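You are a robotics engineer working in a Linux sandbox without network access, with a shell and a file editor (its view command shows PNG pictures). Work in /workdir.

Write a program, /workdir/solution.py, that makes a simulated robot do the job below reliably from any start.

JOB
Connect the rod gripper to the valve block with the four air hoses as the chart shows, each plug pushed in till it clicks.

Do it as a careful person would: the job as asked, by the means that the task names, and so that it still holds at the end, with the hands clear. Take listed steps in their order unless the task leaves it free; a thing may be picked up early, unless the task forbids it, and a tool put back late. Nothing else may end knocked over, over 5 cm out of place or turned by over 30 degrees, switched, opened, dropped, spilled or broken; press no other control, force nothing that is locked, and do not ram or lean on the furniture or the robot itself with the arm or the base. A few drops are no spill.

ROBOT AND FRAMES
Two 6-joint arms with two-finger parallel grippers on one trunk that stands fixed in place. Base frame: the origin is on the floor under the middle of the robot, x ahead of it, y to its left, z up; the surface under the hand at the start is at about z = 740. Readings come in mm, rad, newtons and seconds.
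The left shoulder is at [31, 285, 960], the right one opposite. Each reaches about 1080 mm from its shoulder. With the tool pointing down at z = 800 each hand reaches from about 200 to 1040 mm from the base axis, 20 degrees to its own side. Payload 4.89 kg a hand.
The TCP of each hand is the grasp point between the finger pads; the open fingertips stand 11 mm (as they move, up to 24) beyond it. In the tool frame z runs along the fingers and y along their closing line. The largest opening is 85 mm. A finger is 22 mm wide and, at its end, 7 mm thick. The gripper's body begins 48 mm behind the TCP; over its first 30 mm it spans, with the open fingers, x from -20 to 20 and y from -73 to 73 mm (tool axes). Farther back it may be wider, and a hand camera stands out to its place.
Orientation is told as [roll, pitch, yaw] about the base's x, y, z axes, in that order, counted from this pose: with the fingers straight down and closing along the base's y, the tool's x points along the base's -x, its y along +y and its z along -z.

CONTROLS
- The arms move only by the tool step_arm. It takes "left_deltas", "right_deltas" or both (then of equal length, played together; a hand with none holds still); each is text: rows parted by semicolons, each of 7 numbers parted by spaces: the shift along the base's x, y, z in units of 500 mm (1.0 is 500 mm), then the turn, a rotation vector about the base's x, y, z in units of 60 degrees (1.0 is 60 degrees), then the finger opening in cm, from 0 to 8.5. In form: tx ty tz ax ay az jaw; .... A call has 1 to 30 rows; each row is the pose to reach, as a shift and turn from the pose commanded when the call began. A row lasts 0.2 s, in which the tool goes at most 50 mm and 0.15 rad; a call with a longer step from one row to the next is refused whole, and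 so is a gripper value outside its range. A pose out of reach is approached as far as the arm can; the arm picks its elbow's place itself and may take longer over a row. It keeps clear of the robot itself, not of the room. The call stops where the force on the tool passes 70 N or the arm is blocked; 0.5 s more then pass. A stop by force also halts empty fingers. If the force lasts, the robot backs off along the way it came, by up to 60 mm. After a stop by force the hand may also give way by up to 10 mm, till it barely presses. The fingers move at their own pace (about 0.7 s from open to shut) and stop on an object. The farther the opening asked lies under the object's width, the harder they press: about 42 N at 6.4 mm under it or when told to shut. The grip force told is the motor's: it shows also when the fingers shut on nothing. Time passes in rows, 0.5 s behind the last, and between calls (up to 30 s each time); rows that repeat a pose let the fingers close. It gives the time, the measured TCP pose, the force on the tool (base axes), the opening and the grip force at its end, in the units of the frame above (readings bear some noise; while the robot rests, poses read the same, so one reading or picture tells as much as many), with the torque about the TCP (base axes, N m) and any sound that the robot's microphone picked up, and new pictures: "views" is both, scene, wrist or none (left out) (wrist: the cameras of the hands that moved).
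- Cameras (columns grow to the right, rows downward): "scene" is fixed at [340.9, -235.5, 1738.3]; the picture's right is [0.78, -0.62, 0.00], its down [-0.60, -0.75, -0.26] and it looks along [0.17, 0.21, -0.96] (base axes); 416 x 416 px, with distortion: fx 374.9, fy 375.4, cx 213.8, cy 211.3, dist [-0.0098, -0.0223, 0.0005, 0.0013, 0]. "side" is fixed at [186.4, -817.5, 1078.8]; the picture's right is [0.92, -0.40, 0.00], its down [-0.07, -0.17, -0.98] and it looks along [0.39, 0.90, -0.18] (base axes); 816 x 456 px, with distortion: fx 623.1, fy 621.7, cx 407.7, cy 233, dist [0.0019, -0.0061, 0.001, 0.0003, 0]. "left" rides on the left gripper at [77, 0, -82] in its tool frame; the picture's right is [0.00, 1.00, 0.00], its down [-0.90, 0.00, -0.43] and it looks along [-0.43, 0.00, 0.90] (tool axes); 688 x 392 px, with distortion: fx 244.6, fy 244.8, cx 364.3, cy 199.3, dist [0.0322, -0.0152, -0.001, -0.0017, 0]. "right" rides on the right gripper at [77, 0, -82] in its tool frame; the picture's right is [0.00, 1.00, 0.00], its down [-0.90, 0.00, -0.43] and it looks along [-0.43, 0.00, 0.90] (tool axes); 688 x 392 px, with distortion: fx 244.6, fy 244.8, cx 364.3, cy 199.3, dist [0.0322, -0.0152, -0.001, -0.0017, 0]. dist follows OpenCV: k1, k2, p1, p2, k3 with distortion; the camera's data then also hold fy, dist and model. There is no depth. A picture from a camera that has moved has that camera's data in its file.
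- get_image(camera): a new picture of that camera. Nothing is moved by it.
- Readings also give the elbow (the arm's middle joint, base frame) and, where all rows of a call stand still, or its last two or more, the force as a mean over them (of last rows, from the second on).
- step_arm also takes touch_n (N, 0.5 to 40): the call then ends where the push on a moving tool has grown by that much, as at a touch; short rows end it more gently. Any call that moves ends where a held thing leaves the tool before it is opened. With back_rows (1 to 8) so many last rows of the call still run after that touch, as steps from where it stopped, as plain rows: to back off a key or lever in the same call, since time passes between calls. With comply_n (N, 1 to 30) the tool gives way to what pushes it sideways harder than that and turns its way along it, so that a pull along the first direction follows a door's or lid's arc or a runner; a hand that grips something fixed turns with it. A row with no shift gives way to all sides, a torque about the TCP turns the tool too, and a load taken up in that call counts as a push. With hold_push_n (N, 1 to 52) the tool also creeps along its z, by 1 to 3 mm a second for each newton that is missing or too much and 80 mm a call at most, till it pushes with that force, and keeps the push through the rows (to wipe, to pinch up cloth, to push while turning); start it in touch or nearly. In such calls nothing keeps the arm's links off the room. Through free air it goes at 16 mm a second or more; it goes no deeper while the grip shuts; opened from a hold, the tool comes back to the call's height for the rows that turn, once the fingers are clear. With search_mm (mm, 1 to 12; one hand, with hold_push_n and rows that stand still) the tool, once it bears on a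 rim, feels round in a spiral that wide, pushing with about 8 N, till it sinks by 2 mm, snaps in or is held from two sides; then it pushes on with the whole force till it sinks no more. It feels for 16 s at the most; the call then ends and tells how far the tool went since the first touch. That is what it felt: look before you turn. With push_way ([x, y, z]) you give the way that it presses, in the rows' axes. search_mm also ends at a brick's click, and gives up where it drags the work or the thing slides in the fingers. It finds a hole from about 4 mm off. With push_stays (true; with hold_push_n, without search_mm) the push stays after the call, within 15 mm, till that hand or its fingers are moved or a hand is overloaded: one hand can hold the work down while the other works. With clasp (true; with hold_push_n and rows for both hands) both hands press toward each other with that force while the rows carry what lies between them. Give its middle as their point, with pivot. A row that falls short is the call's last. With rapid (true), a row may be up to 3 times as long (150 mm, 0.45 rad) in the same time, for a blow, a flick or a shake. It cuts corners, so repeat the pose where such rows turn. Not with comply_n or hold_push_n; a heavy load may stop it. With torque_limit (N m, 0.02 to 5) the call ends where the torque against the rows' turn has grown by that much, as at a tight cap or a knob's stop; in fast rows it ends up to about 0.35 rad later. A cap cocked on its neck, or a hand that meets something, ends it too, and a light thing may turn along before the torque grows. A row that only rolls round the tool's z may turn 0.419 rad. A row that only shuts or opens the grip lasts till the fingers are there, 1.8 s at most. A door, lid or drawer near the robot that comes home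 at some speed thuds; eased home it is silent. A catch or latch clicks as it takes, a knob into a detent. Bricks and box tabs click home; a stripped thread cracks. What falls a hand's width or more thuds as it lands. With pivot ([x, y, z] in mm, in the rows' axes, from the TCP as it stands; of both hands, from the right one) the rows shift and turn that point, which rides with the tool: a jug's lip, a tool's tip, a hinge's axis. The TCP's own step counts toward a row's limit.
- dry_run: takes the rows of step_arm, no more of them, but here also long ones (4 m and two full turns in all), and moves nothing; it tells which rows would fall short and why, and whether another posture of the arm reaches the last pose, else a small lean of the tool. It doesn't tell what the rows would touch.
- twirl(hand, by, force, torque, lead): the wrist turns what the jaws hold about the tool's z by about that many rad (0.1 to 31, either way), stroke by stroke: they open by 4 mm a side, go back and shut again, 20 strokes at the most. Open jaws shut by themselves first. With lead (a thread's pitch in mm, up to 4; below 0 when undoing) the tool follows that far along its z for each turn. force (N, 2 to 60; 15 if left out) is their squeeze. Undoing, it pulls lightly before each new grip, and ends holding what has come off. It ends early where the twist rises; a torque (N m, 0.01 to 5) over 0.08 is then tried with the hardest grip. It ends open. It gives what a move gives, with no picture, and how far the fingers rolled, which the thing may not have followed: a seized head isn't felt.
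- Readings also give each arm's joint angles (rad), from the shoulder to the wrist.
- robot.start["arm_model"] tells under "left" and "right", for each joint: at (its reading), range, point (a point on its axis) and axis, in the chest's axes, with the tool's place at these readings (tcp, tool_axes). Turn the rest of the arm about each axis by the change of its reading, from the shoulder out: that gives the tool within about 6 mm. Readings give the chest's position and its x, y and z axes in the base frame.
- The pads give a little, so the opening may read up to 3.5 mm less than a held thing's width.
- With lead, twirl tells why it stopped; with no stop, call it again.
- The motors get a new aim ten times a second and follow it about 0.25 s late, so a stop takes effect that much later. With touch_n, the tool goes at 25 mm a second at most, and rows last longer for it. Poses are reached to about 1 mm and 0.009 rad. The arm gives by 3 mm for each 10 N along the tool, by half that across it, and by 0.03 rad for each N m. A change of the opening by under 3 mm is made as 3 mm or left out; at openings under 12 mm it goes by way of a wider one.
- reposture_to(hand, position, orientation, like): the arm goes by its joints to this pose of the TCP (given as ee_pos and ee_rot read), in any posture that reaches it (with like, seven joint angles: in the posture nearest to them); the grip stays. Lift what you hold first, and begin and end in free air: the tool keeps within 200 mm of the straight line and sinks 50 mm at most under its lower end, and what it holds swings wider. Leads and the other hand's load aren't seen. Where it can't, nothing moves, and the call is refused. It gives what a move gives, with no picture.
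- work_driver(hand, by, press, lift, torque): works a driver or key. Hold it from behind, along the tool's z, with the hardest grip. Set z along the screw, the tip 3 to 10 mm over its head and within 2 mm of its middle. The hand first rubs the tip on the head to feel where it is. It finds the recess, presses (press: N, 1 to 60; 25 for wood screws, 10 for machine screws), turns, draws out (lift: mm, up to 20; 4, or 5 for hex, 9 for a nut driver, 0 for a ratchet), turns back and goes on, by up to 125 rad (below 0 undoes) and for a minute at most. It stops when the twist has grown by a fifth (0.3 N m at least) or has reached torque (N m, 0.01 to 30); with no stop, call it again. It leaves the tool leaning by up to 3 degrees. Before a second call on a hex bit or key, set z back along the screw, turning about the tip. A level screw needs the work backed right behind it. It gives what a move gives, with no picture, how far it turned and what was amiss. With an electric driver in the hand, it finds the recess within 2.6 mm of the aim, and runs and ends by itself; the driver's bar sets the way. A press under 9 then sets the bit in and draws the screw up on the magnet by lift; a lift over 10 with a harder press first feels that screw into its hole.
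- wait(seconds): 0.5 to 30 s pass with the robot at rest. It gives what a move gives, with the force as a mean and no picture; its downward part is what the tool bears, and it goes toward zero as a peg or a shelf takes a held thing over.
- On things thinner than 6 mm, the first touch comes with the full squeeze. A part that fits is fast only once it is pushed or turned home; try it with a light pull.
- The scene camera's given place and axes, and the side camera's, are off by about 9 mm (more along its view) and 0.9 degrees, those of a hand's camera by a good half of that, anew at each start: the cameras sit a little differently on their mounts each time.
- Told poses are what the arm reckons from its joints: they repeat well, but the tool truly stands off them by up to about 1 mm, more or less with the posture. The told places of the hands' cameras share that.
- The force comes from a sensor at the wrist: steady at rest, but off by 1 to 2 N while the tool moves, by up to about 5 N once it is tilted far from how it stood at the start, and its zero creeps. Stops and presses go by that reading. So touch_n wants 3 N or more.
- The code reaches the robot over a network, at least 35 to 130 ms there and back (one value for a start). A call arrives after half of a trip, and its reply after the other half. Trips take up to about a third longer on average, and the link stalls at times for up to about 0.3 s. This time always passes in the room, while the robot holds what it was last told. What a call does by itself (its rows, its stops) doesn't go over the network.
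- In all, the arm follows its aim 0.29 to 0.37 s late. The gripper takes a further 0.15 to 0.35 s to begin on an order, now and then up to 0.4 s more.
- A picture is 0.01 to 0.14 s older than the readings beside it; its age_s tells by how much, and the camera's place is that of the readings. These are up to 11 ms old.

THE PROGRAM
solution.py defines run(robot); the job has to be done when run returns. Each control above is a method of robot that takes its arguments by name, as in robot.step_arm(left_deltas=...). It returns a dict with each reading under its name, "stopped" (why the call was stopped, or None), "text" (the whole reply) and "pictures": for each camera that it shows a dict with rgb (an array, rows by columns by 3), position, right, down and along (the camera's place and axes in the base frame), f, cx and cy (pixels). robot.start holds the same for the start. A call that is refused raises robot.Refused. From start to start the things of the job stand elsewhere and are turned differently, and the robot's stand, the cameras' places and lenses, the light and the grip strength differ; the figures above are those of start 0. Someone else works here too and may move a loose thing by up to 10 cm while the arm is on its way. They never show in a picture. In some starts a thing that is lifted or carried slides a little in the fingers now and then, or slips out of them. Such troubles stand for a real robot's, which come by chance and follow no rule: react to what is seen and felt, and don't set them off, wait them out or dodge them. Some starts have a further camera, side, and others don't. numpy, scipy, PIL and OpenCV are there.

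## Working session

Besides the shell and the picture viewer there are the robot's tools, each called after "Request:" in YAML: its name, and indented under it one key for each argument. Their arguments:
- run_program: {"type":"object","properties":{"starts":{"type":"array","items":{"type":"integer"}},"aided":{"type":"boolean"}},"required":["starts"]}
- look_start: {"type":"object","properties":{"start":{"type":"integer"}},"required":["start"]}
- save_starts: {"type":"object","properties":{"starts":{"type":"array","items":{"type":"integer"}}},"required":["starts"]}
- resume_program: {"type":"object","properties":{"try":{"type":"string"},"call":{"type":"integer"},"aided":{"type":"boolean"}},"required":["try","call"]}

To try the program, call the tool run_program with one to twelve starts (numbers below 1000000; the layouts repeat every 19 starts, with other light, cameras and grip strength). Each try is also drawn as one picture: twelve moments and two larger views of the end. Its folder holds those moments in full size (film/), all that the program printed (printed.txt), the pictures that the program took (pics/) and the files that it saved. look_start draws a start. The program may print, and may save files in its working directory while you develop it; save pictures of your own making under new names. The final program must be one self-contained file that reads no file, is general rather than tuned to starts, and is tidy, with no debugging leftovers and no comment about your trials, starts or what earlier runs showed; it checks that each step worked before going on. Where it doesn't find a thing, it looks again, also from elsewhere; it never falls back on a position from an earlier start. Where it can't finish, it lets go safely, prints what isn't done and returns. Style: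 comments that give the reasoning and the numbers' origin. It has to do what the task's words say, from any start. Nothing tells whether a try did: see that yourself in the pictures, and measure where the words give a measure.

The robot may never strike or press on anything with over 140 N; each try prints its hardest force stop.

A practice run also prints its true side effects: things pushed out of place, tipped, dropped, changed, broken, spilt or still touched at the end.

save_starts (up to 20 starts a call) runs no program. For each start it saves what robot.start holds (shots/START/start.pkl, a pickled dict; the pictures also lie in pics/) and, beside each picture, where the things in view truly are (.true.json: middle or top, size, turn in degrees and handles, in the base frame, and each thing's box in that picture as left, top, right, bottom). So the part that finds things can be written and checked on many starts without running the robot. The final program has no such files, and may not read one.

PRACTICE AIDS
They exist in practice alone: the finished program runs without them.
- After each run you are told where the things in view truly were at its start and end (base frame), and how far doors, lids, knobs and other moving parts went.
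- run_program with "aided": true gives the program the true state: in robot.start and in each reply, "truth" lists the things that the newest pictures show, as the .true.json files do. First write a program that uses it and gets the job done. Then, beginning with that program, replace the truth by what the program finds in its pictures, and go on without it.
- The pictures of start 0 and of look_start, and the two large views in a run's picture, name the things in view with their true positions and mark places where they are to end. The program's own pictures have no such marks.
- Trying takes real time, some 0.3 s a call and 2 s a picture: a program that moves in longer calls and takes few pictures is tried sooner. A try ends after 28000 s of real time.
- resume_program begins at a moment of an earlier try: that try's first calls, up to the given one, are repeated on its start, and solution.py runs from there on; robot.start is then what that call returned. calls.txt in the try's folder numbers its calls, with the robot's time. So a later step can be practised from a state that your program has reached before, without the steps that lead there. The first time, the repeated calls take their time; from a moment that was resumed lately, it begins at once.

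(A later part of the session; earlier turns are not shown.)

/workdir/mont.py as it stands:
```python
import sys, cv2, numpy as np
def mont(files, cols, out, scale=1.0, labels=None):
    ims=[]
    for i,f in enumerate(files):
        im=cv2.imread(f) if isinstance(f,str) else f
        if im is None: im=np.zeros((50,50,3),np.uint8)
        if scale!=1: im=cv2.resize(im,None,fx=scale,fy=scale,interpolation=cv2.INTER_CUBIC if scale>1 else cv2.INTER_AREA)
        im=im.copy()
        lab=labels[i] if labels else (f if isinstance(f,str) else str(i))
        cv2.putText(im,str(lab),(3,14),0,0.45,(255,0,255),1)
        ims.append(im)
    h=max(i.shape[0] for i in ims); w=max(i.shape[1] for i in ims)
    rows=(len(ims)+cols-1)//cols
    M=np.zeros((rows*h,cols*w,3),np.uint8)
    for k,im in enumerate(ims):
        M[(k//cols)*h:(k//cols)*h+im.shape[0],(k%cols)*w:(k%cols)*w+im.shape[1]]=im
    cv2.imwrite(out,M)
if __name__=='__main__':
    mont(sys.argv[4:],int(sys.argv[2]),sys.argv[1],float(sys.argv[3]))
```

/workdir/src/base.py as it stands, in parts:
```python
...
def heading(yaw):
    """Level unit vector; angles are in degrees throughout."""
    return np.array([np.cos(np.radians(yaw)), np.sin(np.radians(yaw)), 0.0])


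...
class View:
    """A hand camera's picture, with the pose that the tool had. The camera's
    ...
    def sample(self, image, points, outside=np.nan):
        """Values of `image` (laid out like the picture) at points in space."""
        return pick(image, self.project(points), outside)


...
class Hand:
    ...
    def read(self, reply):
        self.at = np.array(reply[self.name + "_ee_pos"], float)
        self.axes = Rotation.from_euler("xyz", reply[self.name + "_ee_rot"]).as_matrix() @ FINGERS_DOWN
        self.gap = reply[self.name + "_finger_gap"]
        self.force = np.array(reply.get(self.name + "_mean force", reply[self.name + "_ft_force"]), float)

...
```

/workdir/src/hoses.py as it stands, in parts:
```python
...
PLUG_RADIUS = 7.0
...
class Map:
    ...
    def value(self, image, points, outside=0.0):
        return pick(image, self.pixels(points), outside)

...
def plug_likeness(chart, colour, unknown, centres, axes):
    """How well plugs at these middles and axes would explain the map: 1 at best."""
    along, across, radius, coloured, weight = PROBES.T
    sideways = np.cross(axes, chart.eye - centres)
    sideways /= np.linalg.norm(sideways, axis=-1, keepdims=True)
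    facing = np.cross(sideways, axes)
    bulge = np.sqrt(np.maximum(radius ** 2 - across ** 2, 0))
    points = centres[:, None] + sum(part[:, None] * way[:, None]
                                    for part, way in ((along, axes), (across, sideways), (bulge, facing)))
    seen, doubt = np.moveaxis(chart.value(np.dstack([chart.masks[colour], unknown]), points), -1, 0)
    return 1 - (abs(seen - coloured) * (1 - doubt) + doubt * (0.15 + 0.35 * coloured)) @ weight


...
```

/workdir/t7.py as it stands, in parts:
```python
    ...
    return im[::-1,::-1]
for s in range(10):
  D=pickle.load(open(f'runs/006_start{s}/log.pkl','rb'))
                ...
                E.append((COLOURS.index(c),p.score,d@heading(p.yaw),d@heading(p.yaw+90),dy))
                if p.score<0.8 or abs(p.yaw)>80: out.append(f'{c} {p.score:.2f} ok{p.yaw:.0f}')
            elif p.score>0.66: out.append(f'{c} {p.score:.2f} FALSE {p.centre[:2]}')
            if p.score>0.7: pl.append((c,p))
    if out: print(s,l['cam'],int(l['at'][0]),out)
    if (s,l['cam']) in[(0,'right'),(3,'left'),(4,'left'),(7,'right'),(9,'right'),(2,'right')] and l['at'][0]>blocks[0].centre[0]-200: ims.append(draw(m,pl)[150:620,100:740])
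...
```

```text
3 left 347 ['red 0.80 FALSE [379.  154.5]', 'red 0.80 FALSE [381.7 151.5]', 'yellow 0.82 FALSE [ 172.5 -128.1]', 'yellow 0.79 FALSE [175.3 654.8]', 'yellow 0.78 FALSE [176.6 -36.2]', 'yellow 0.77 FALSE [176.7 -50.8]', 'yellow 0.77 FALSE [176.9 -65.7]', 'yellow 0.77 FALSE [175.8 634.2]', 'yellow 0.77 FALSE [175.6 606.6]', 'yellow 0.77 FALSE [ 176.9 -121.9]', 'yellow 0.76 FALSE [176.5 -95.3]', 'blue 0.76 FALSE [234.1  -9.7]', 'blue 0.75 FALSE [292.8 -35.2]', 'blue 0.75 FALSE [412.3  41.2]', 'blue 0.75 FALSE [379.2  26.2]', 'blue 0.75 FALSE [311.5 -29. ]', 'blue 0.74 FALSE [347.2 -12.7]', 'blue 0.74 FALSE [335.8 -18.2]', 'blue 0.70 FALSE [439.3  32.1]', 'black 0.75 FALSE [ 311.1 -145.9]', 'black 0.74 FALSE [ 348.3 -101.2]', 'black 0.72 FALSE [411.5 -46.3]', 'black 0.71 FALSE [415.4 -85.8]', 'black 0.70 FALSE [388.1 -51.8]', 'black 0.69 FALSE [ 372.7 -105.5]', 'black 0.69 FALSE [396.7 -93.6]']
3 right 347 ['red 0.83 FALSE [394.8 165.6]', 'red 0.82 FALSE [385.9 146. ]', 'red 0.81 FALSE [421.8 112.1]', 'red 0.76 FALSE [447.4 161.2]', 'red 0.75 FALSE [331.2 196.3]', 'red 0.74 FALSE [367.2 191.6]', 'red 0.74 FALSE [292.1 231.8]', 'red 0.74 FALSE [420.4 111.7]', 'red 0.74 FALSE [394.9 138.5]', 'red 0.73 FALSE [388.1 172.5]', 'yellow 0.82 FALSE [ 174.5 -472.9]', 'yellow 0.79 FALSE [177.5 302.1]', 'yellow 0.78 FALSE [178.9 271.5]', 'yellow 0.78 FALSE [178.9 290.5]', 'yellow 0.77 FALSE [ 179.7 -465.3]', 'yellow 0.77 FALSE [178.8 246.6]', 'yellow 0.77 FALSE [ 179.4 -375.9]', 'yellow 0.77 FALSE [ 179.5 -428.1]', 'yellow 0.77 FALSE [ 179.4 -414.2]', 'yellow 0.77 FALSE [ 179.  -388.8]', 'yellow 0.76 FALSE [ 179.1 -443.6]', 'blue 0.78 FALSE [233.1  -2. ]', 'blue 0.77 FALSE [237.2  14.8]', 'blue 0.76 FALSE [440.3  43. ]', 'blue 0.75 FALSE [424.9  49.3]', 'black 0.75 FALSE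 [ 257.5 -164.3]', 'black 0.74 FALSE [409.3 -55.3]', 'black 0.74 FALSE [417.4 -79.3]']
4 left 455 ['red 0.83 FALSE [381.9 -68. ]', 'red 0.76 FALSE [309.5 -51.9]', 'red 0.76 FALSE [493.   38.1]', 'red 0.72 FALSE [490.4  43.7]', 'yellow 0.76 FALSE [291.9 249.1]', 'yellow 0.75 FALSE [481.8 165.8]', 'yellow 0.75 FALSE [493.3 190.7]', 'blue 0.81 FALSE [334.8 -65.7]', 'blue 0.81 FALSE [308.9 -36.3]', 'blue 0.76 FALSE [465.  -64.8]', 'blue 0.76 FALSE [453.3 -64. ]', 'blue 0.75 FALSE [384.3 -74.1]', 'blue 0.75 FALSE [510.2 -71.6]', 'blue 0.75 FALSE [523.7 -19.4]', 'blue 0.74 FALSE [469.5 -83.1]', 'blue 0.69 FALSE [418.9 -78.8]', 'black 0.81 FALSE [ 595.1 -245.8]', 'black 0.77 FALSE [ 579.1 -235.4]', 'black 0.75 FALSE [ 501.1 -229. ]', 'black 0.74 FALSE [ 524.9 -254. ]', 'black 0.74 FALSE [ 536.8 -255.8]', 'black 0.74 FALSE [ 381.3 -187.3]', 'black 0.74 FALSE [ 580.5 -230.1]', 'black 0.72 FALSE [ 424.9 -218.3]', 'black 0.71 FALSE [ 402.3 -204.1]', 'black 0.71 FALSE [ 461.7 -232.4]', 'black 0.71 FALSE [ 480.3 -236.7]']
4 right 455 ['red 0.76 FALSE [505.6  20.7]', 'yellow 0.77 FALSE [425.3 247.6]', 'yellow 0.76 FALSE [449.6 156.4]', 'yellow 0.76 FALSE [391.4 172.3]', 'yellow 0.75 FALSE [455.7 202.2]', 'yellow 0.74 FALSE [422.6 184.9]', 'yellow 0.74 FALSE [457.4 175.5]', 'yellow 0.72 FALSE [481.1 161.8]', 'yellow 0.70 FALSE [479.3 208. ]', 'blue 0.82 FALSE [311.  -36.1]', 'blue 0.82 FALSE [386.7  18.2]', 'blue 0.82 FALSE [543.4 -36. ]', 'blue 0.81 FALSE [383.5 -61. ]', 'blue 0.78 FALSE [428.  -11.1]', 'blue 0.78 FALSE [471.5 -10.4]', 'blue 0.77 FALSE [494.4 -34.3]', 'blue 0.77 FALSE [419.5  11.3]', 'blue 0.77 FALSE [309.1  -8.7]', 'blue 0.76 FALSE [519.  -19.9]', 'blue 0.75 FALSE [506.8 -93.1]', 'blue 0.74 FALSE [408.3  -2.3]', 'black 0.78 FALSE [538.6 176.1]', 'black 0.77 FALSE [520.7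 132. ]', 'black 0.76 FALSE [ 391.9 -146.9]', 'black 0.75 FALSE [504.2  47. ]', 'black 0.73 FALSE [ 561.7 -257.4]', 'black 0.73 FALSE [490.6 130. ]', 'black 0.69 FALSE [ 819.4 -217.9]', 'black 0.68 FALSE [ 818.7 -257.2]']
4 left 336 ['red 0.82 FALSE [381.5 -69.3]', 'red 0.80 FALSE [377.4   9.6]', 'red 0.76 FALSE [408.3 -54.1]', 'red 0.75 FALSE [436.8 -20.3]', 'red 0.74 FALSE [490.4  38.2]', 'red 0.74 FALSE [484.5  57.9]', 'red 0.74 FALSE [494.3  66.3]', 'red 0.74 FALSE [406.8 -54.4]', 'yellow 0.82 FALSE [ 173.6 -240.5]', 'yellow 0.79 FALSE [174.7 -82.4]', 'yellow 0.78 FALSE [174.7 -22.8]', 'yellow 0.78 FALSE [ 174.9 -200. ]', 'yellow 0.78 FALSE [ 174.9 -149.3]', 'yellow 0.78 FALSE [ 175.  -182.5]', 'yellow 0.78 FALSE [ 174.8 -113.6]', 'yellow 0.78 FALSE [174.8 -94.8]', 'yellow 0.78 FALSE [174.6 200.6]', 'yellow 0.78 FALSE [174.8 -38.8]', 'yellow 0.77 FALSE [ 175.  -218.4]', 'blue 0.81 FALSE [339.  -66.9]', 'blue 0.80 FALSE [306.5 -32.8]', 'blue 0.80 FALSE [393.   14.6]', 'blue 0.79 FALSE [327.4 -59.5]', 'blue 0.78 FALSE [314.2  -7.5]', 'blue 0.78 FALSE [311.  -21.8]', 'blue 0.77 FALSE [452.4 -65.2]', 'blue 0.77 FALSE [405.1  11.5]', 'blue 0.77 FALSE [437.2 -63.7]', 'blue 0.76 FALSE [426.4 -65.1]', 'blue 0.76 FALSE [366.9 -76.1]', 'blue 0.75 FALSE [383.  -76.3]', 'black 0.78 FALSE [ 530.4 -240.6]', 'black 0.76 FALSE [ 381.1 -144.1]', 'black 0.75 FALSE [ 413.8 -127.7]', 'black 0.74 FALSE [ 492.6 -228.9]', 'black 0.74 FALSE [144.2 473.2]', 'black 0.73 FALSE [144.5 511.5]', 'black 0.73 FALSE [143.7 495.1]', 'black 0.72 FALSE [ 498.8 -240.5]', 'black 0.72 FALSE [ 445.4 -218.9]', 'black 0.72 FALSE [ 409.2 -216.3]', 'black 0.71 FALSE [ 456.2 -231.3]']
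< truncated lines 20-24 >
...LSE [ 172.6 -385.9]', 'yellow 0.77 FALSE [ 172.8 -554.5]', 'yellow 0.77 FALSE [ 172.8 -517.9]', 'yellow 0.77 FALSE [ 172.8 -536.6]', 'yellow 0.77 FALSE [172.7  35.2]', 'yellow 0.77 FALSE [ 172.7 -500.4]', 'blue 0.82 FALSE [ 370.1 -172.9]', 'blue 0.78 FALSE [ 303.2 -193.5]', 'blue 0.77 FALSE [ 266.  -164.9]', 'blue 0.75 FALSE [ 466.9 -114.6]', 'blue 0.74 FALSE [457.7 -73.5]', 'black 0.83 FALSE [ 232.5 -136.7]', 'black 0.79 FALSE [ 301.5 -184.6]', 'black 0.77 FALSE [ 373.5 -162.4]', 'black 0.77 FALSE [ 288.9 -214.9]', 'black 0.77 FALSE [ 356.  -171.4]', 'black 0.75 FALSE [ 285.8 -201.5]', 'black 0.73 FALSE [ 209.5 -157.5]', 'black 0.72 FALSE [ 489.2 -186. ]']
6 left 417 ['blue 0.76 FALSE [294.4 -17.4]', 'blue 0.75 FALSE [457.8  54.6]', 'blue 0.75 FALSE [466.7 100.5]', 'blue 0.75 FALSE [354.6  -1.5]', 'blue 0.74 FALSE [391.8  -3.4]', 'blue 0.74 FALSE [313.5 -26.7]', 'blue 0.74 FALSE [344.2 -25.6]', 'blue 0.73 FALSE [445.9  27.4]', 'black 0.76 FALSE [ 354.  -149.2]', 'black 0.75 FALSE [ 254.8 -102.7]', 'black 0.74 FALSE [382.9 -90.1]', 'black 0.72 FALSE [ 385.7 -130.6]', 'black 0.72 FALSE [ 426.2 -114. ]', 'black 0.71 FALSE [369.1 -93.2]', 'black 0.71 FALSE [353.4 -97.1]', 'black 0.71 FALSE [337.9 -99.9]']
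6 right 417 ['red 0.75 FALSE [403.1 229.6]', 'red 0.75 FALSE [287.  231.5]', 'red 0.75 FALSE [471.5 184.7]', 'red 0.74 FALSE [324.5 247.2]', 'red 0.74 FALSE [438.  215.9]', 'red 0.74 FALSE [345.1 245.2]', 'red 0.73 FALSE [443.6 212.8]', 'red 0.69 FALSE [486.9 198.1]', 'yellow 0.87 FALSE [549.7 342.7]', 'yellow 0.79 FALSE [521.  334.7]', 'yellow 0.76 FALSE [400.9 278.7]', 'yellow 0.76 FALSE [412.6 283.9]', 'yellow 0.76 FALSE [336.5 274.5]', 'yellow 0.76 FALSE [489.9 318.5]', 'yellow 0.75 FALSE [444.1 297.4]', 'yellow 0.75 FALSE [386.2 272.9]', 'yellow 0.75 FALSE [423.  288.5]', 'yellow 0.75 FALSE [422.4 308.9]', 'yellow 0.75 FALSE [513.1 348. ]', 'blue 0.75 FALSE [485.5  43.5]', 'black 0.79 FALSE [ 230.8 -196.3]', 'black 0.73 FALSE [ 387.1 -123.1]', 'black 0.71 FALSE [374.2 -84.1]']
6 left 297 ['red 0.75 FALSE [483.7 161.1]', 'yellow 0.82 FALSE [129.1 615.1]', 'yellow 0.80 FALSE [129.1 633.4]', 'blue 0.76 FALSE [461.8  45.7]', 'blue 0.74 FALSE [346.7  76. ]', 'blue 0.74 FALSE [412.6  31.7]', 'blue 0.74 FALSE [350.9 -23.6]', 'blue 0.74 FALSE [423.1  37.1]', 'blue 0.74 FALSE [315.4 -28.4]', 'blue 0.74 FALSE [347.2 -24.8]', 'blue 0.74 FALSE [399.4  -0. ]', 'blue 0.73 FALSE [319.  -27.9]', 'blue 0.73 FALSE [386.4  -7.3]', 'blue 0.73 FALSE [396.7  -1.7]', 'blue 0.73 FALSE [444.5  26. ]', 'black 0.76 FALSE [ 202.6 -143. ]', 'black 0.74 FALSE [ 352.  -150.4]', 'black 0.74 FALSE [ 391.2 -129.3]', 'black 0.73 FALSE [379.5 -90.1]', 'black 0.73 FALSE [176.5 159. ]', 'black 0.73 FALSE [368.5 -92.2]', 'black 0.68 FALSE [167.5 182.4]']
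6 right 297 ['red 0.75 FALSE [402.5 229.5]', 'red 0.75 FALSE [291.5 168. ]', 'red 0.75 FALSE [375.9 238.2]', 'red 0.74 FALSE [359.4 241.7]', 'red 0.74 FALSE [454.  199.1]', 'red 0.74 FALSE [436.2 216.4]', 'red 0.74 FALSE [304.6 242. ]', 'red 0.74 FALSE [344.8 245.1]', 'red 0.74 FALSE [332.5 246.7]', 'red 0.74 FALSE [414.3 225. ]', 'yellow 0.77 FALSE [506.8 328.8]', 'yellow 0.76 FALSE [312.  316.7]', 'yellow 0.76 FALSE [336.4 354.7]', 'yellow 0.76 FALSE [395.8 278.6]', 'yellow 0.75 FALSE [361.4 269.6]', 'yellow 0.75 FALSE [317.3 285.9]', 'yellow 0.74 FALSE [345.9 271.5]', 'yellow 0.74 FALSE [421.1 308.1]', 'yellow 0.74 FALSE [432.7 312.8]', 'blue 0.74 FALSE [484.4  43. ]', 'black 0.80 FALSE [ 190.5 -154.8]', 'black 0.78 FALSE [ 200.8 -196.8]', 'black 0.77 FALSE [ 187.5 -165.5]', 'black 0.75 FALSE [ 222.1 -205.7]', 'black 0.75 FALSE [ 310.9 -160.8]', 'black 0.73 FALSE [ 387.3 -121.3]', 'black 0.72 FALSE [ 384.4 -123.7]', 'black 0.70 FALSE [361.9 -85.8]']
7 left 412 ['red 0.80 FALSE [302.4 -30.6]', 'red 0.80 FALSE [317.7 -28.3]', 'red 0.80 FALSE [341.2 -24.6]', 'red 0.80 FALSE [272.8 -30.7]', 'red 0.79 FALSE [370.3 -18.9]', 'red 0.78 FALSE [250.8 -24. ]', 'red 0.77 FALSE [229.4  22.5]', 'red 0.77 FALSE [239.9 -11.9]', 'yellow 0.76 FALSE [264.6 239.6]', 'yellow 0.76 FALSE [475.9 242.9]', 'yellow 0.75 FALSE [475.6 201.3]', 'blue 0.79 FALSE [325.7 -18.9]', 'blue 0.79 FALSE [212.6 -24. ]', 'blue 0.74 FALSE [351.9 -32.5]', 'black 0.80 FALSE [ 252.5 -234.7]', 'black 0.77 FALSE [ 277.6 -257.5]', 'black 0.75 FALSE [ 391.  -260.4]', 'black 0.75 FALSE [ 377.4 -261.3]', 'black 0.72 FALSE [ 459.6 -249.1]', 'black 0.72 FALSE [ 455.1 -207.9]', 'black 0.72 FALSE [777.6 221.7]', 'black 0.71 FALSE [776.5 251.9]', 'black 0.70 FALSE [ 333.9 -190.2]']
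7 right 413 ['red 0.80 FALSE [246.7  49.9]', 'red 0.79 FALSE [413.9  54.4]', 'red 0.76 FALSE [228.7   2.1]', 'red 0.75 FALSE [260.2  57.3]', 'red 0.74 FALSE [373.7  65. ]', 'red 0.74 FALSE [433.5  75.7]', 'yellow 0.79 ok-3', 'yellow 0.76 FALSE [477.8 259. ]', 'yellow 0.75 FALSE [431.8 258.7]', 'yellow 0.75 FALSE [470.1 257.9]', 'yellow 0.72 FALSE [473.9 209.9]', 'yellow 0.72 FALSE [461.4 208.4]', 'yellow 0.70 FALSE [366.3 194.3]', 'yellow 0.70 FALSE [320.7 190.7]', 'yellow 0.69 FALSE [346.4 187.1]', 'blue 0.80 FALSE [317.  -24.5]', 'blue 0.80 FALSE [337.5 -23. ]', 'blue 0.79 FALSE [294.1  54.2]', 'blue 0.78 FALSE [272.5 -29. ]', 'blue 0.76 FALSE [387.7  61.3]', 'blue 0.76 FALSE [326.2  52.3]', 'blue 0.74 FALSE [377.4  33.9]', 'blue 0.73 FALSE [333.7  31.2]', 'blue 0.73 FALSE [358.9  33.5]', 'black 0.78 FALSE [523.2 202.4]', 'black 0.77 FALSE [ 255.7 -245. ]', 'black 0.76 FALSE [ 254.2 -220.6]', 'black 0.76 FALSE [ 252.  -224.5]', 'black 0.75 FALSE [429.2  44.2]', 'black 0.74 FALSE [ 303.3 -274.7]', 'black 0.73 FALSE [ 331.2 -258.8]', 'black 0.73 FALSE [ 465.1 -236.9]', 'black 0.69 FALSE [ 455.8 -257.7]']
7 left 293 ['red 0.81 FALSE [243.8  45.1]', 'red 0.81 FALSE [286.1 -32.3]', 'red 0.80 FALSE [360.5 -21. ]', 'red 0.80 FALSE [254.9 -27.7]', 'red 0.80 FALSE [298.1 -32.1]', 'red 0.79 FALSE [338.8 -25. ]', 'red 0.79 FALSE [326.9 -27. ]', 'red 0.79 FALSE [417.8  60. ]', 'red 0.78 FALSE [328.1  52.8]', 'red 0.76 FALSE [230.5  20.7]', 'yellow 0.77 FALSE [265.8 246.5]', 'yellow 0.74 FALSE [473.1 240.9]', 'yellow 0.74 FALSE [473.9 199.2]', 'blue 0.80 FALSE [367.  -19.4]', 'blue 0.76 FALSE [377.9 -20.2]', 'blue 0.75 FALSE [383.4  41.6]', 'blue 0.73 FALSE [325.2 -35.7]', 'black 0.83 FALSE [ 484.4 -242.3]', 'black 0.78 FALSE [ 272.  -255.6]', 'black 0.75 FALSE [657.  218.8]', 'black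 0.74 FALSE [ 382.2 -261.8]', 'black 0.74 FALSE [ 421.8 -258. ]', 'black 0.74 FALSE [654.7 251.9]', 'black 0.73 FALSE [ 450.1 -196. ]', 'black 0.72 FALSE [ 442.1 -248.4]']
7 right 293 ['red 0.81 FALSE [249.   49.7]', 'red 0.80 FALSE [444.1  64.8]', 'red 0.79 FALSE [319.5  51.4]', 'red 0.77 FALSE [280.3  48.4]', 'red 0.73 FALSE [341.1  64.6]', 'yellow 0.78 ok13', 'yellow 0.76 FALSE [294.7 179.8]', 'yellow 0.76 FALSE [429.1 259.2]', 'yellow 0.75 FALSE [279.3 188.9]', 'yellow 0.75 FALSE [472.1 257.4]', 'yellow 0.75 FALSE [279.  253.1]', 'yellow 0.74 FALSE [458.6 257.6]', 'yellow 0.70 FALSE [327.6 191.9]', 'blue 0.79 FALSE [300.7 -25.2]', 'blue 0.79 FALSE [358.5 -22.5]', 'blue 0.78 FALSE [392.  -36.1]', 'blue 0.77 FALSE [370.5  54.8]', 'blue 0.76 FALSE [389.  61.]', 'blue 0.75 FALSE [315.3 -41.5]', 'blue 0.75 FALSE [321.6  31.5]', 'blue 0.75 FALSE [288.3  36.1]', 'blue 0.74 FALSE [357.   32.1]', 'blue 0.73 FALSE [340.3  31.3]', 'black 0.77 FALSE [ 266.2 -258.5]', 'black 0.77 FALSE [ 251.8 -214.6]', 'black 0.76 FALSE [ 251.9 -240.8]', 'black 0.74 FALSE [ 302.5 -274.1]', 'black 0.73 FALSE [ 326.3 -196.3]', 'black 0.73 FALSE [ 332.  -273.9]', 'black 0.73 FALSE [ 450.9 -238.9]', 'black 0.71 FALSE [ 353.8 -257.3]']
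8 left 424 ['yellow 0.75 FALSE [463.8 246.6]', 'blue 0.79 FALSE [313.8 -41.5]', 'blue 0.78 FALSE [381.3  -9.9]', 'blue 0.78 FALSE [392.   -5.8]', 'blue 0.78 FALSE [356.6 -23.5]', 'blue 0.78 FALSE [215.4 -44.1]', 'blue 0.77 FALSE [329.5 -32.3]', 'blue 0.76 FALSE [419.9  -2.7]', 'blue 0.75 FALSE [248.2 -60.4]', 'blue 0.74 FALSE [390.   10.3]', 'black 0.80 FALSE [287.8 -84.2]', 'black 0.77 FALSE [385.6  -3.2]', 'black 0.77 FALSE [ 320.9 -109. ]', 'black 0.76 FALSE [ 345.8 -112. ]', 'black 0.75 FALSE [460.4   1.8]', 'black 0.73 FALSE [487.6   0.9]', 'black 0.71 FALSE [484.8 -39.1]']
8 right 424 ['red 0.76 FALSE [235.6 151.3]', 'red 0.75 FALSE [447. 113.]', 'red 0.74 FALSE [260.2 186.4]', 'red 0.74 FALSE [255.8 185.5]', 'red 0.74 FALSE [273.9 192. ]', 'red 0.73 FALSE [301.1 174.6]', 'red 0.73 FALSE [328.3 191.5]', 'red 0.69 FALSE [444.5 169.9]', 'yellow 0.77 FALSE [322.6 279.9]', 'yellow 0.73 FALSE [342.3 262.1]', 'yellow 0.71 FALSE [458.5 257.4]', 'yellow 0.69 FALSE [373.  275.1]', 'yellow 0.69 FALSE [391.8 269.4]', 'yellow 0.69 FALSE [423.6 261.3]', 'yellow 0.69 FALSE [426.  260.7]', 'yellow 0.68 FALSE [359.1 277.8]', 'blue 0.78 FALSE [313.  -44.8]', 'blue 0.78 FALSE [363.1 -22.1]', 'blue 0.78 FALSE [352.1 -27.1]', 'black 0.81 FALSE [456.8   8.7]', 'black 0.79 FALSE [297.4 -49.3]', 'black 0.77 FALSE [286.8 -75.2]', 'black 0.77 FALSE [361.6 -13.8]', 'black 0.77 FALSE [422.5   2.4]', 'black 0.75 FALSE [293.  -56.8]', 'black 0.72 FALSE [476.9  -5.2]', 'black 0.72 FALSE [387.7 -23.5]']
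8 left 304 ['red 0.75 FALSE [448.4 132.3]', 'red 0.75 FALSE [450.3 173.6]', 'yellow 0.75 FALSE [460.2 220.4]', 'blue 0.82 FALSE [298.8 -47.9]', 'blue 0.78 FALSE [362.3 -22.4]', 'blue 0.78 FALSE [386.1  -7.5]', 'blue 0.77 FALSE [397.3  -4.4]', 'blue 0.76 FALSE [350.2 -25.4]', 'blue 0.75 FALSE [324.9 -35.1]', 'blue 0.75 FALSE [336.1 -30.4]', 'blue 0.75 FALSE [419.4  -2. ]', 'blue 0.74 FALSE [404.3  13.3]', 'black 0.81 FALSE [194.8 181.4]', 'black 0.78 FALSE [293.1 -47.7]', 'black 0.78 FALSE [469.6 -28.3]', 'black 0.77 FALSE [ 300.1 -103.8]', 'black 0.75 FALSE [404.9 -54.3]', 'black 0.75 FALSE [193.4 160.6]', 'black 0.74 FALSE [ 338.1 -112.2]', 'black 0.74 FALSE [176.2 117.2]', 'black 0.74 FALSE [ 361.1 -107.3]', 'black 0.72 FALSE [193.6 146.5]', 'black 0.72 FALSE [149.2 222.8]', 'black 0.67 FALSE [165.2 156.5]']
8 right 304 ['red 0.74 FALSE [331.1 191.2]', 'red 0.74 FALSE [448.8 173.5]', 'red 0.74 FALSE [356.4 187.4]', 'red 0.74 FALSE [342.7 189.9]', 'red 0.74 FALSE [421.8 155.1]', 'red 0.74 FALSE [282.3 192.9]', 'red 0.74 FALSE [367.7 184.8]', 'red 0.74 FALSE [295.  193.7]', 'red 0.73 FALSE [409.9 175.7]', 'yellow 0.76 FALSE [471.7 256.4]', 'yellow 0.75 FALSE [294.4 288.9]', 'yellow 0.74 FALSE [403.3 271.6]', 'yellow 0.74 FALSE [458.  220.5]', 'yellow 0.70 FALSE [309.5 284.5]', 'yellow 0.70 FALSE [336.9 282. ]', 'yellow 0.70 FALSE [355.2 279. ]', 'yellow 0.69 FALSE [373.3 275. ]', 'yellow 0.69 FALSE [402.2 266.7]', 'yellow 0.69 FALSE [421.  262.1]', 'blue 0.81 FALSE [416.1  49.3]', 'blue 0.79 FALSE [329.6 -36.9]', 'blue 0.77 FALSE [357.5 -22.3]', 'blue 0.77 FALSE [367.7 -17.9]', 'black 0.81 FALSE [311.7 -37.6]', 'black 0.76 FALSE [ 148.6 -150.1]', 'black 0.76 FALSE [ 148.9 -119.1]', 'black 0.76 FALSE [390.3  -6. ]', 'black 0.74 FALSE [482.1 -29.2]', 'black 0.74 FALSE [401.6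  -3.7]', 'black 0.72 FALSE [ 144.9 -166.8]']
9 left 512 ['red 0.81 FALSE [408.  -29.6]', 'red 0.77 FALSE [307.4  -0.4]', 'yellow 0.78 FALSE [310.6 193.4]', 'blue 0.77 FALSE [457.2 -99.4]', 'blue 0.77 FALSE [445.1 -94.9]', 'blue 0.76 FALSE [479.1 -67.1]', 'blue 0.74 FALSE [396.3 -99.2]', 'black 0.80 FALSE [865.5 230.2]', 'black 0.78 FALSE [ 392.4 -206.8]', 'black 0.77 FALSE [866.8 205.1]', 'black 0.77 FALSE [877.5 166. ]', 'black 0.77 FALSE [ 400.9 -217.3]', 'black 0.74 FALSE [872.5 182.8]', 'black 0.72 FALSE [ 596.2 -145.5]']
9 right 512 ['red 0.77 FALSE [307.3  17.9]', 'red 0.76 FALSE [519.5  32.5]', 'red 0.74 FALSE [335.7  49.1]', 'red 0.73 FALSE [355.4  53.2]', 'yellow 0.80 FALSE [418.8 189.4]', 'yellow 0.75 FALSE [451.3 153.3]', 'yellow 0.74 FALSE [430.3 186.1]', 'yellow 0.70 FALSE [502.2 108.6]', 'yellow 0.70 FALSE [512.5 149.8]', 'yellow 0.70 FALSE [477.2 158. ]', 'yellow 0.69 FALSE [481.9 112.2]', 'blue 0.77 FALSE [311.6  12.7]', 'black 0.81 FALSE [ 467.8 -129.3]', 'black 0.77 FALSE [ 390.1 -192.5]', 'black 0.76 FALSE [ 394.3 -177.4]', 'black 0.74 FALSE [560.5 122.2]', 'black 0.74 FALSE [ 576.3 -116.6]', 'black 0.74 FALSE [ 415.5 -150.5]', 'black 0.73 FALSE [551.1  91.5]', 'black 0.71 FALSE [ 508.7 -139.9]']
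9 left 392 ['red 0.79 FALSE [423.5 -26.1]', 'red 0.79 FALSE [307.1   8.8]', 'red 0.75 FALSE [518.4  36.1]', 'yellow 0.78 FALSE [223.3 209. ]', 'yellow 0.77 FALSE [ 223.9 -203.3]', 'yellow 0.77 FALSE [223.7 -84.4]', 'yellow 0.77 FALSE [ 224.5 -266. ]', 'yellow 0.77 FALSE [ 223.8 -237.5]', 'yellow 0.77 FALSE [ 223.8 -181. ]', 'yellow 0.77 FALSE [223.5 363.4]', 'yellow 0.77 FALSE [223.4 378.2]', 'yellow 0.77 FALSE [223.4 345.7]', 'blue 0.76 FALSE [455.8 -98.6]', 'blue 0.75 FALSE [478.  -65.6]', 'black 0.83 FALSE [ 477.4 -122.3]', 'black 0.80 FALSE [745.4 231.4]', 'black 0.77 FALSE [757.6 166. ]', 'black 0.77 FALSE [ 549.6 -159.7]', 'black 0.77 FALSE [746.9 205.4]', 'black 0.75 FALSE [ 492.8 -209.8]', 'black 0.75 FALSE [ 503.1 -176.7]', 'black 0.75 FALSE [ 461.3 -223.7]', 'black 0.74 FALSE [752.4 183.6]', 'black 0.73 FALSE [ 483.2 -194.3]', 'black 0.70 FALSE [ 504.1 -194.7]']
9 right 392 ['red 0.82 FALSE [308.2  14.1]', 'red 0.78 FALSE [531.7   7.1]', 'red 0.75 FALSE [387.4 -36.3]', 'yellow 0.83 FALSE [ 223.6 -629.2]', 'yellow 0.78 FALSE [ 224.7 -427. ]', 'yellow 0.78 FALSE [ 224.7 -447.4]', 'yellow 0.77 FALSE [ 224.7 -501. ]', 'yellow 0.77 FALSE [ 224.6 -485.3]', 'yellow 0.77 FALSE [ 225.3 -606. ]', 'yellow 0.77 FALSE [ 224.2 -407.7]', 'yellow 0.77 FALSE [ 224.4 -382.6]', 'yellow 0.77 FALSE [ 224.8 -583.6]', 'blue 0.82 FALSE [404.4 -22.2]', 'blue 0.78 FALSE [316.4  13. ]', 'blue 0.77 FALSE [304.1  13.8]', 'blue 0.74 FALSE [437.9 -67.5]', 'blue 0.73 FALSE [470.3 -87. ]', 'black 0.82 FALSE [ 485.6 -125.9]', 'black 0.79 FALSE [ 255.3 -178.7]', 'black 0.76 FALSE [ 427.5 -232.2]', 'black 0.76 FALSE [ 387.9 -185.1]', 'black 0.75 FALSE [ 395.9 -169.4]', 'black 0.74 FALSE [ 409. -154.]', 'black 0.73 FALSE [ 591.9 -154.1]']
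0.6381897926330566
red 59 0.94 [-0.4 -0.1  0.1] [1.1 0.6 2.2]
yellow 50 0.93 [-0.3  0.1  2.3] [0.8 1.  2.6]
blue 64 0.94 [-0.  -0.1 -0.6] [0.7 0.7 1.9]
black 68 0.87 [-0.8 -0.  -3.8] [0.9 1.  4.7]
```

View /workdir/v/a.png

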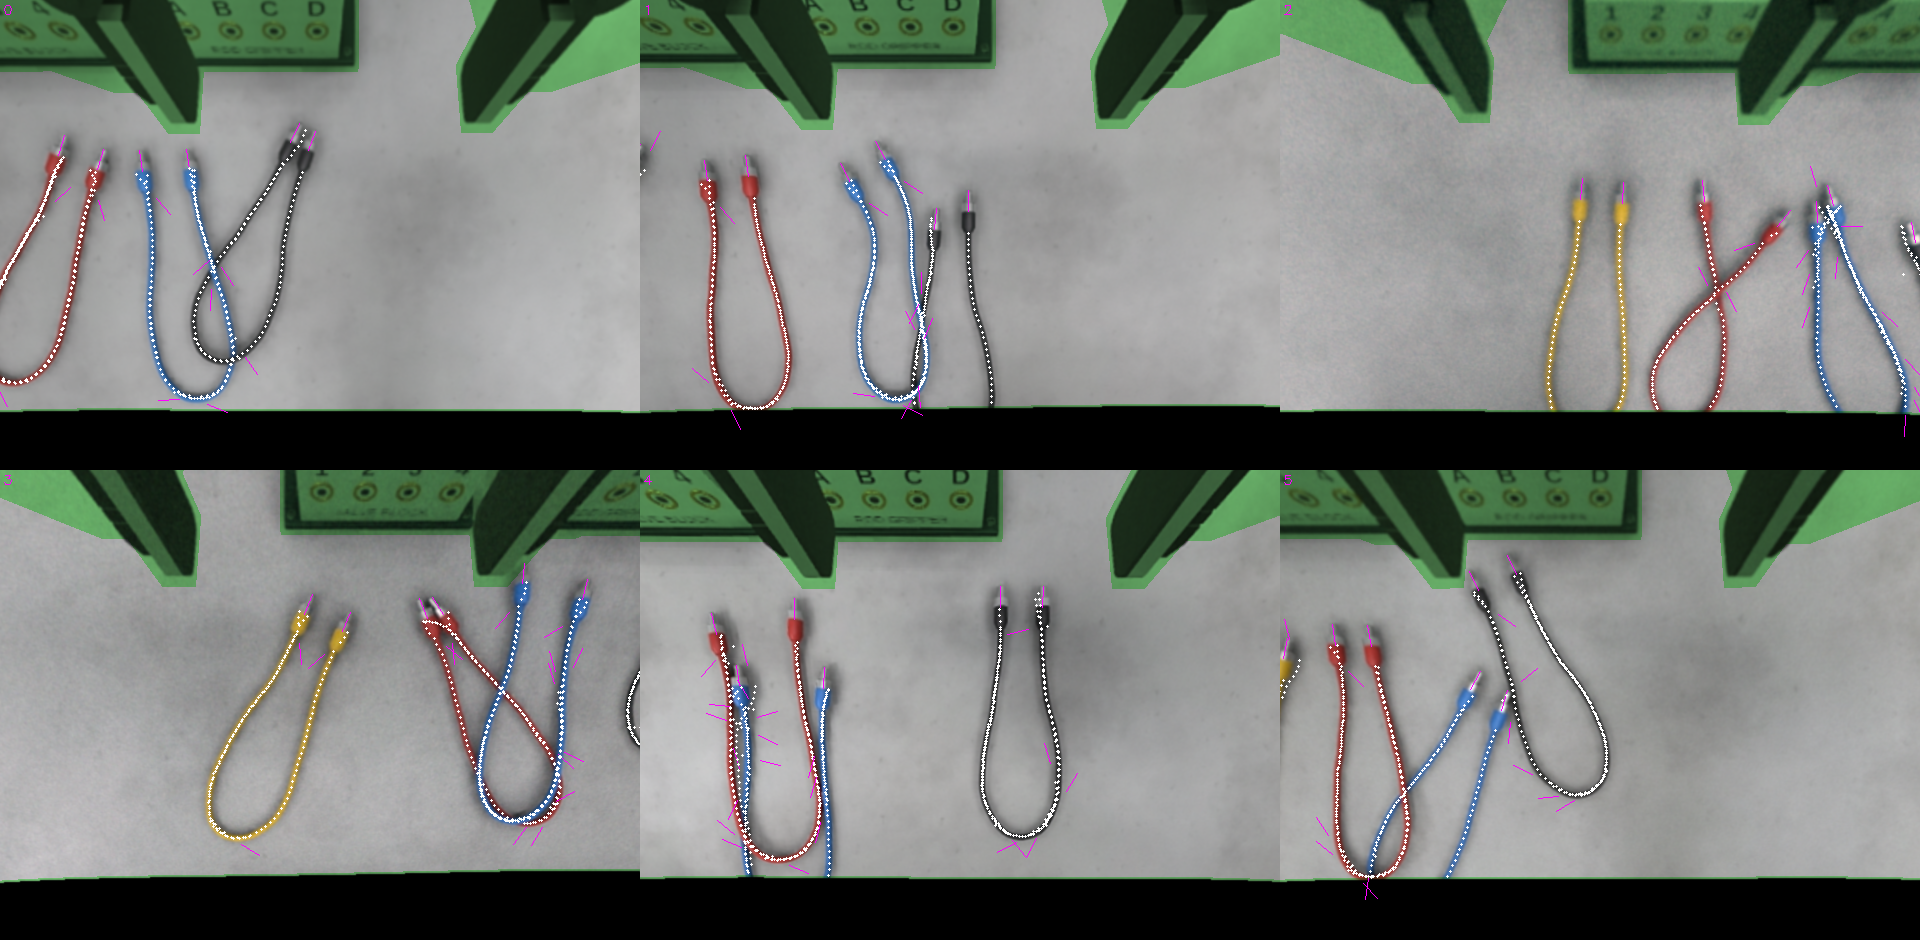

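```bash
cd /workdir && python3 - <<'E'
s=open('src/hoses.py').read()
s=s.replace("""    return 1 - (abs(seen - coloured) * (1 - doubt) + doubt * (0.15 + 0.35 * coloured)) @ weight
""","""    wrong = abs(seen - coloured) * (1 - doubt) + doubt * (0.15 + 0.35 * coloured)
    # A bare hose fits most of the probes too, but it can't fill the sleeve.
    return (1 - wrong @ weight) * (1 - wrong[:, (radius == PLUG_RADIUS) & (coloured == 1)].mean(1))
""")
open('src/hoses.py','w').write(s)
s=open('t7.py').read()
s=s.replace("""                if p.score<0.8 or abs(p.yaw)>80: out.append(f'{c} {p.score:.2f} ok{p.yaw:.0f}')
            elif p.score>0.66: out.append(f'{c} {p.score:.2f} FALSE {p.centre[:2]}')
            if p.score>0.7: pl.append((c,p))
    if out: print(s,l['cam'],int(l['at'][0]),out)""","""                OK.append((round(p.score,2),c,s,l['cam'][0],int(np.linalg.norm(p.centre[:2]-v.at[:2])),int(p.yaw)))
            elif blocks[0].centre[0]-330<p.centre[0]<blocks[0].centre[0]+60: BAD.append((round(p.score,2),c,s,l['cam'][0],int(np.linalg.norm(p.centre[:2]-v.at[:2])),*map(int,p.centre[:2])))
            if p.score>0.7: pl.append((c,p))""").replace("E=[]","E=[];OK=[];BAD=[]")
s+="""
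f=lambda L:' | '.join(' '.join(map(str,x)) for x in L)
print('ok',f(sorted(OK)[:20]));print('bad',f(sorted(BAD)[::-1][:20]))
"""
open('t7.py','w').write(s)
E
python3 t7.py | cut -c1-900
```

```text
0.7409687042236328
red 56 0.89 [-0.9 -0.1 -0. ] [0.7 0.5 1.7]
yellow 47 0.89 [-1.  -0.1  1.4] [0.7 0.7 2.1]
blue 61 0.92 [-0.6 -0.  -0.3] [0.6 0.6 1.7]
black 67 0.85 [-1.2  0.2 -2.9] [1.  0.9 3.8]
ok 0.51 yellow 6 r 458 6 | 0.62 red 9 l 240 3 | 0.71 blue 9 r 214 -24 | 0.73 black 0 l 331 -39 | 0.73 black 3 l 356 11 | 0.74 black 3 l 316 13 | 0.75 black 3 l 347 13 | 0.76 black 0 l 345 -23 | 0.76 black 3 l 389 11 | 0.79 black 5 l 389 -12 | 0.79 black 5 l 442 -12 | 0.8 black 4 l 459 -28 | 0.8 black 5 l 473 -11 | 0.8 black 6 l 404 11 | 0.8 black 8 r 293 7 | 0.81 black 1 l 420 -17 | 0.81 black 2 l 314 -12 | 0.81 black 5 l 423 -11 | 0.81 black 6 l 441 9 | 0.81 black 7 l 452 -2
bad 0.8 black 8 l 261 504 2 | 0.79 blue 5 l 287 483 -102 | 0.77 black 7 l 434 479 -247 | 0.76 black 7 l 483 479 -246 | 0.76 black 2 l 352 399 -234 | 0.75 yellow 7 r 458 489 212 | 0.75 yellow 2 r 387 433 104 | 0.73 blue 2 l 292 411 -112 | 0.72 red 9 r 336 533 48 | 0.72 black 5 l 345 337 -168 | 0.7 black 1 l 381 488 -265 | 0.69 yellow 6 r 448 534 345 | 0.69 red 3 r 237 439 112 | 0.69 blue 8 r 220 428 0 | 0.69 black 5 l 380 420 -180 | 0.69 black 5 l 379 496 -194 | 0.68 black 5 l 361 308 -177 | 0.68 black 5 l 351 313 -177 | 0.68 black 1 l 408 487 -264 | 0.67 yellow 8 r 438 473 254
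```

```bash
cd /workdir && python3 - <<'E'
s=open('t7.py').read()
s=s.replace("int(p.yaw)))","int(p.yaw),crop(m,c,p)))").replace("*map(int,p.centre[:2])))","*map(int,p.centre[:2]),crop(m,c,p)))")
s=s.replace("for s in range(10):","""def crop(m,c,p):
    g=p.centre+np.stack(np.broadcast_arrays(np.arange(30,-50,-0.5)[:,None],np.arange(35,-35,-0.5),0),-1)
    im=np.clip(m.value(m.rgb,g)*170,0,255).astype(np.uint8)[...,::-1].copy()
    a=np.array([70,60]);b=a-42*heading(p.yaw)[1::-1]
    cv2.line(im,tuple(map(int,a)),tuple(map(int,b)),(255,0,255),1)
    return np.vstack([im,np.repeat((m.value(m.masks[c],g)*255).astype(np.uint8)[...,None],3,2)])
for s in range(10):""")
s=s[:s.index("f=lambda")]+"""
L=sorted(OK,key=lambda x:x[0])[:12]+sorted(BAD,key=lambda x:-x[0])[:24]
mont([x[-1] for x in L],12,'v/a.png',1,[f'{x[0]} {x[1]} {x[2]} {x[4]}' for x in L])
"""
open('t7.py','w').write(s)
E
python3 t7.py >/dev/null
```

```text
(no output)
```

View /workdir/v/a.png

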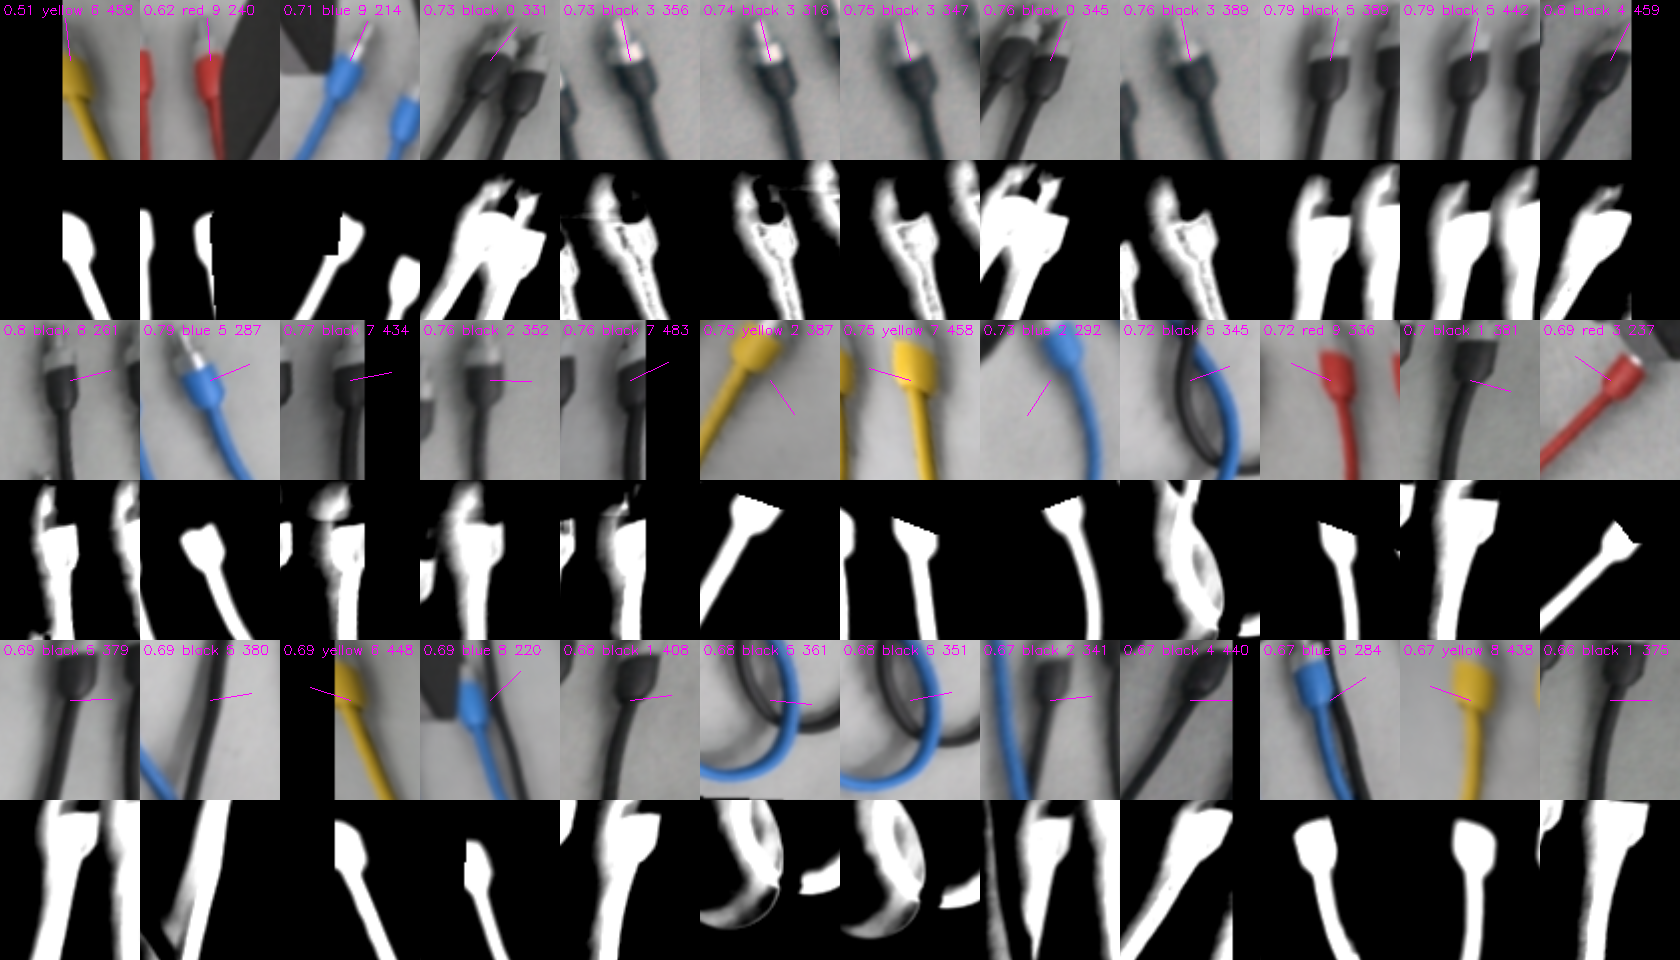

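```bash
cd /workdir && cat > t8.py <<'E'
import pickle,time,sys
exec(''.join(open(f'src/{n}.py').read() for n in('base','calib','hoses','shapes')))
np.set_printoptions(precision=2,suppress=True,linewidth=200)
cal=pickle.load(open('cal.pkl','rb'))
for s in range(10):
  D=pickle.load(open(f'runs/006_start{s}/log.pkl','rb'))
  for l in [l for l in D['log'] if l['tag']=='top'][:2]:
    v=View(l['pic'],(l['at'],l['axes']),cal[s,l['cam']][0])
    light=v.rgb.sum(2);dark=np.median(v.rgb[light<=np.percentile(light,12)],axis=0)
    o=[]
    for t in l['truth']:
        if t['name']=='black hose plug':
            yaw=(t['yaw']+180)%180-90;p=np.array(t['centre'])-9*heading(yaw)
            pr=v.sample(v.rgb,p+np.arange(-18,19)[:,None]*heading(yaw+90))
            if not np.isnan(pr).any(): o=[pr[15:22].mean(0),pr[13:24].mean(1).max().round(2),pr[[7,9,27,29]].mean(1),pr.mean(1).max().round(2)]
    print(s,l['cam'][0],dark,*o)
E
python3 t8.py
```

```text
0 l [0.22 0.22 0.21] [0.27 0.28 0.28] 0.39 [0.85 0.86 0.17 0.25] 0.92
0 r [0.22 0.23 0.23] [0.36 0.36 0.37] 0.43 [0.73 0.66 0.43 0.41] 0.87
1 l [0.2  0.21 0.21] [0.27 0.27 0.28] 0.4 [0.79 0.56 0.15 0.22] 0.81
1 r [0.2  0.19 0.19] [0.33 0.33 0.33] 0.39 [0.68 0.66 0.57 0.61] 0.79
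2 l [0.21 0.21 0.21] [0.36 0.36 0.37] 0.48 [0.89 0.7  0.21 0.35] 0.92
2 r [0.19 0.2  0.2 ] [0.39 0.39 0.4 ] 0.48 [0.78 0.77 0.62 0.66] 0.87
3 l [0.16 0.2  0.21] [0.43 0.44 0.47] 0.51 [0.96 0.84 0.18 0.31] 1.03
3 r [0.22 0.22 0.23] [0.41 0.41 0.42] 0.47 [0.83 0.77 0.78 0.8 ] 0.97
4 l [0.19 0.2  0.2 ] [0.24 0.24 0.26] 0.31 [0.79 0.67 0.14 0.23] 0.86
4 r [0.2  0.2  0.21] [0.3  0.3  0.31] 0.36 [0.76 0.75 0.69 0.7 ] 0.88
5 l [0.22 0.22 0.22] [0.26 0.26 0.27] 0.41 [0.85 0.42 0.16 0.3 ] 0.99
5 r [0.2  0.21 0.21] [0.3  0.3  0.32] 0.36 [0.76 0.73 0.58 0.61] 0.88
6 l [0.22 0.21 0.21] [0.37 0.36 0.38] 0.5 [0.68 0.42 0.21 0.35] 0.96
6 r [0.21 0.22 0.22] [0.41 0.41 0.42] 0.48 [0.82 0.78 0.67 0.71] 0.94
7 l [0.2  0.19 0.2 ] [0.28 0.28 0.28] 0.34 [0.72 0.31 0.13 0.15] 0.74
7 r [0.21 0.21 0.21] [0.28 0.28 0.28] 0.32 [0.62 0.61 0.48 0.53] 0.72
8 l [0.22 0.22 0.22] [0.31 0.31 0.31] 0.42 [0.91 0.72 0.32 0.46] 0.92
8 r [0.23 0.23 0.24] [0.31 0.31 0.33] 0.35 [0.78 0.75 0.75 0.8 ] 0.88
9 l [0.21 0.21 0.21] [0.42 0.42 0.43] 0.46 [0.85 0.74 0.23 0.49] 0.9
9 r [0.2  0.19 0.19] [0.31 0.31 0.32] 0.35 [0.69 0.65 0.7  0.74] 0.87
```

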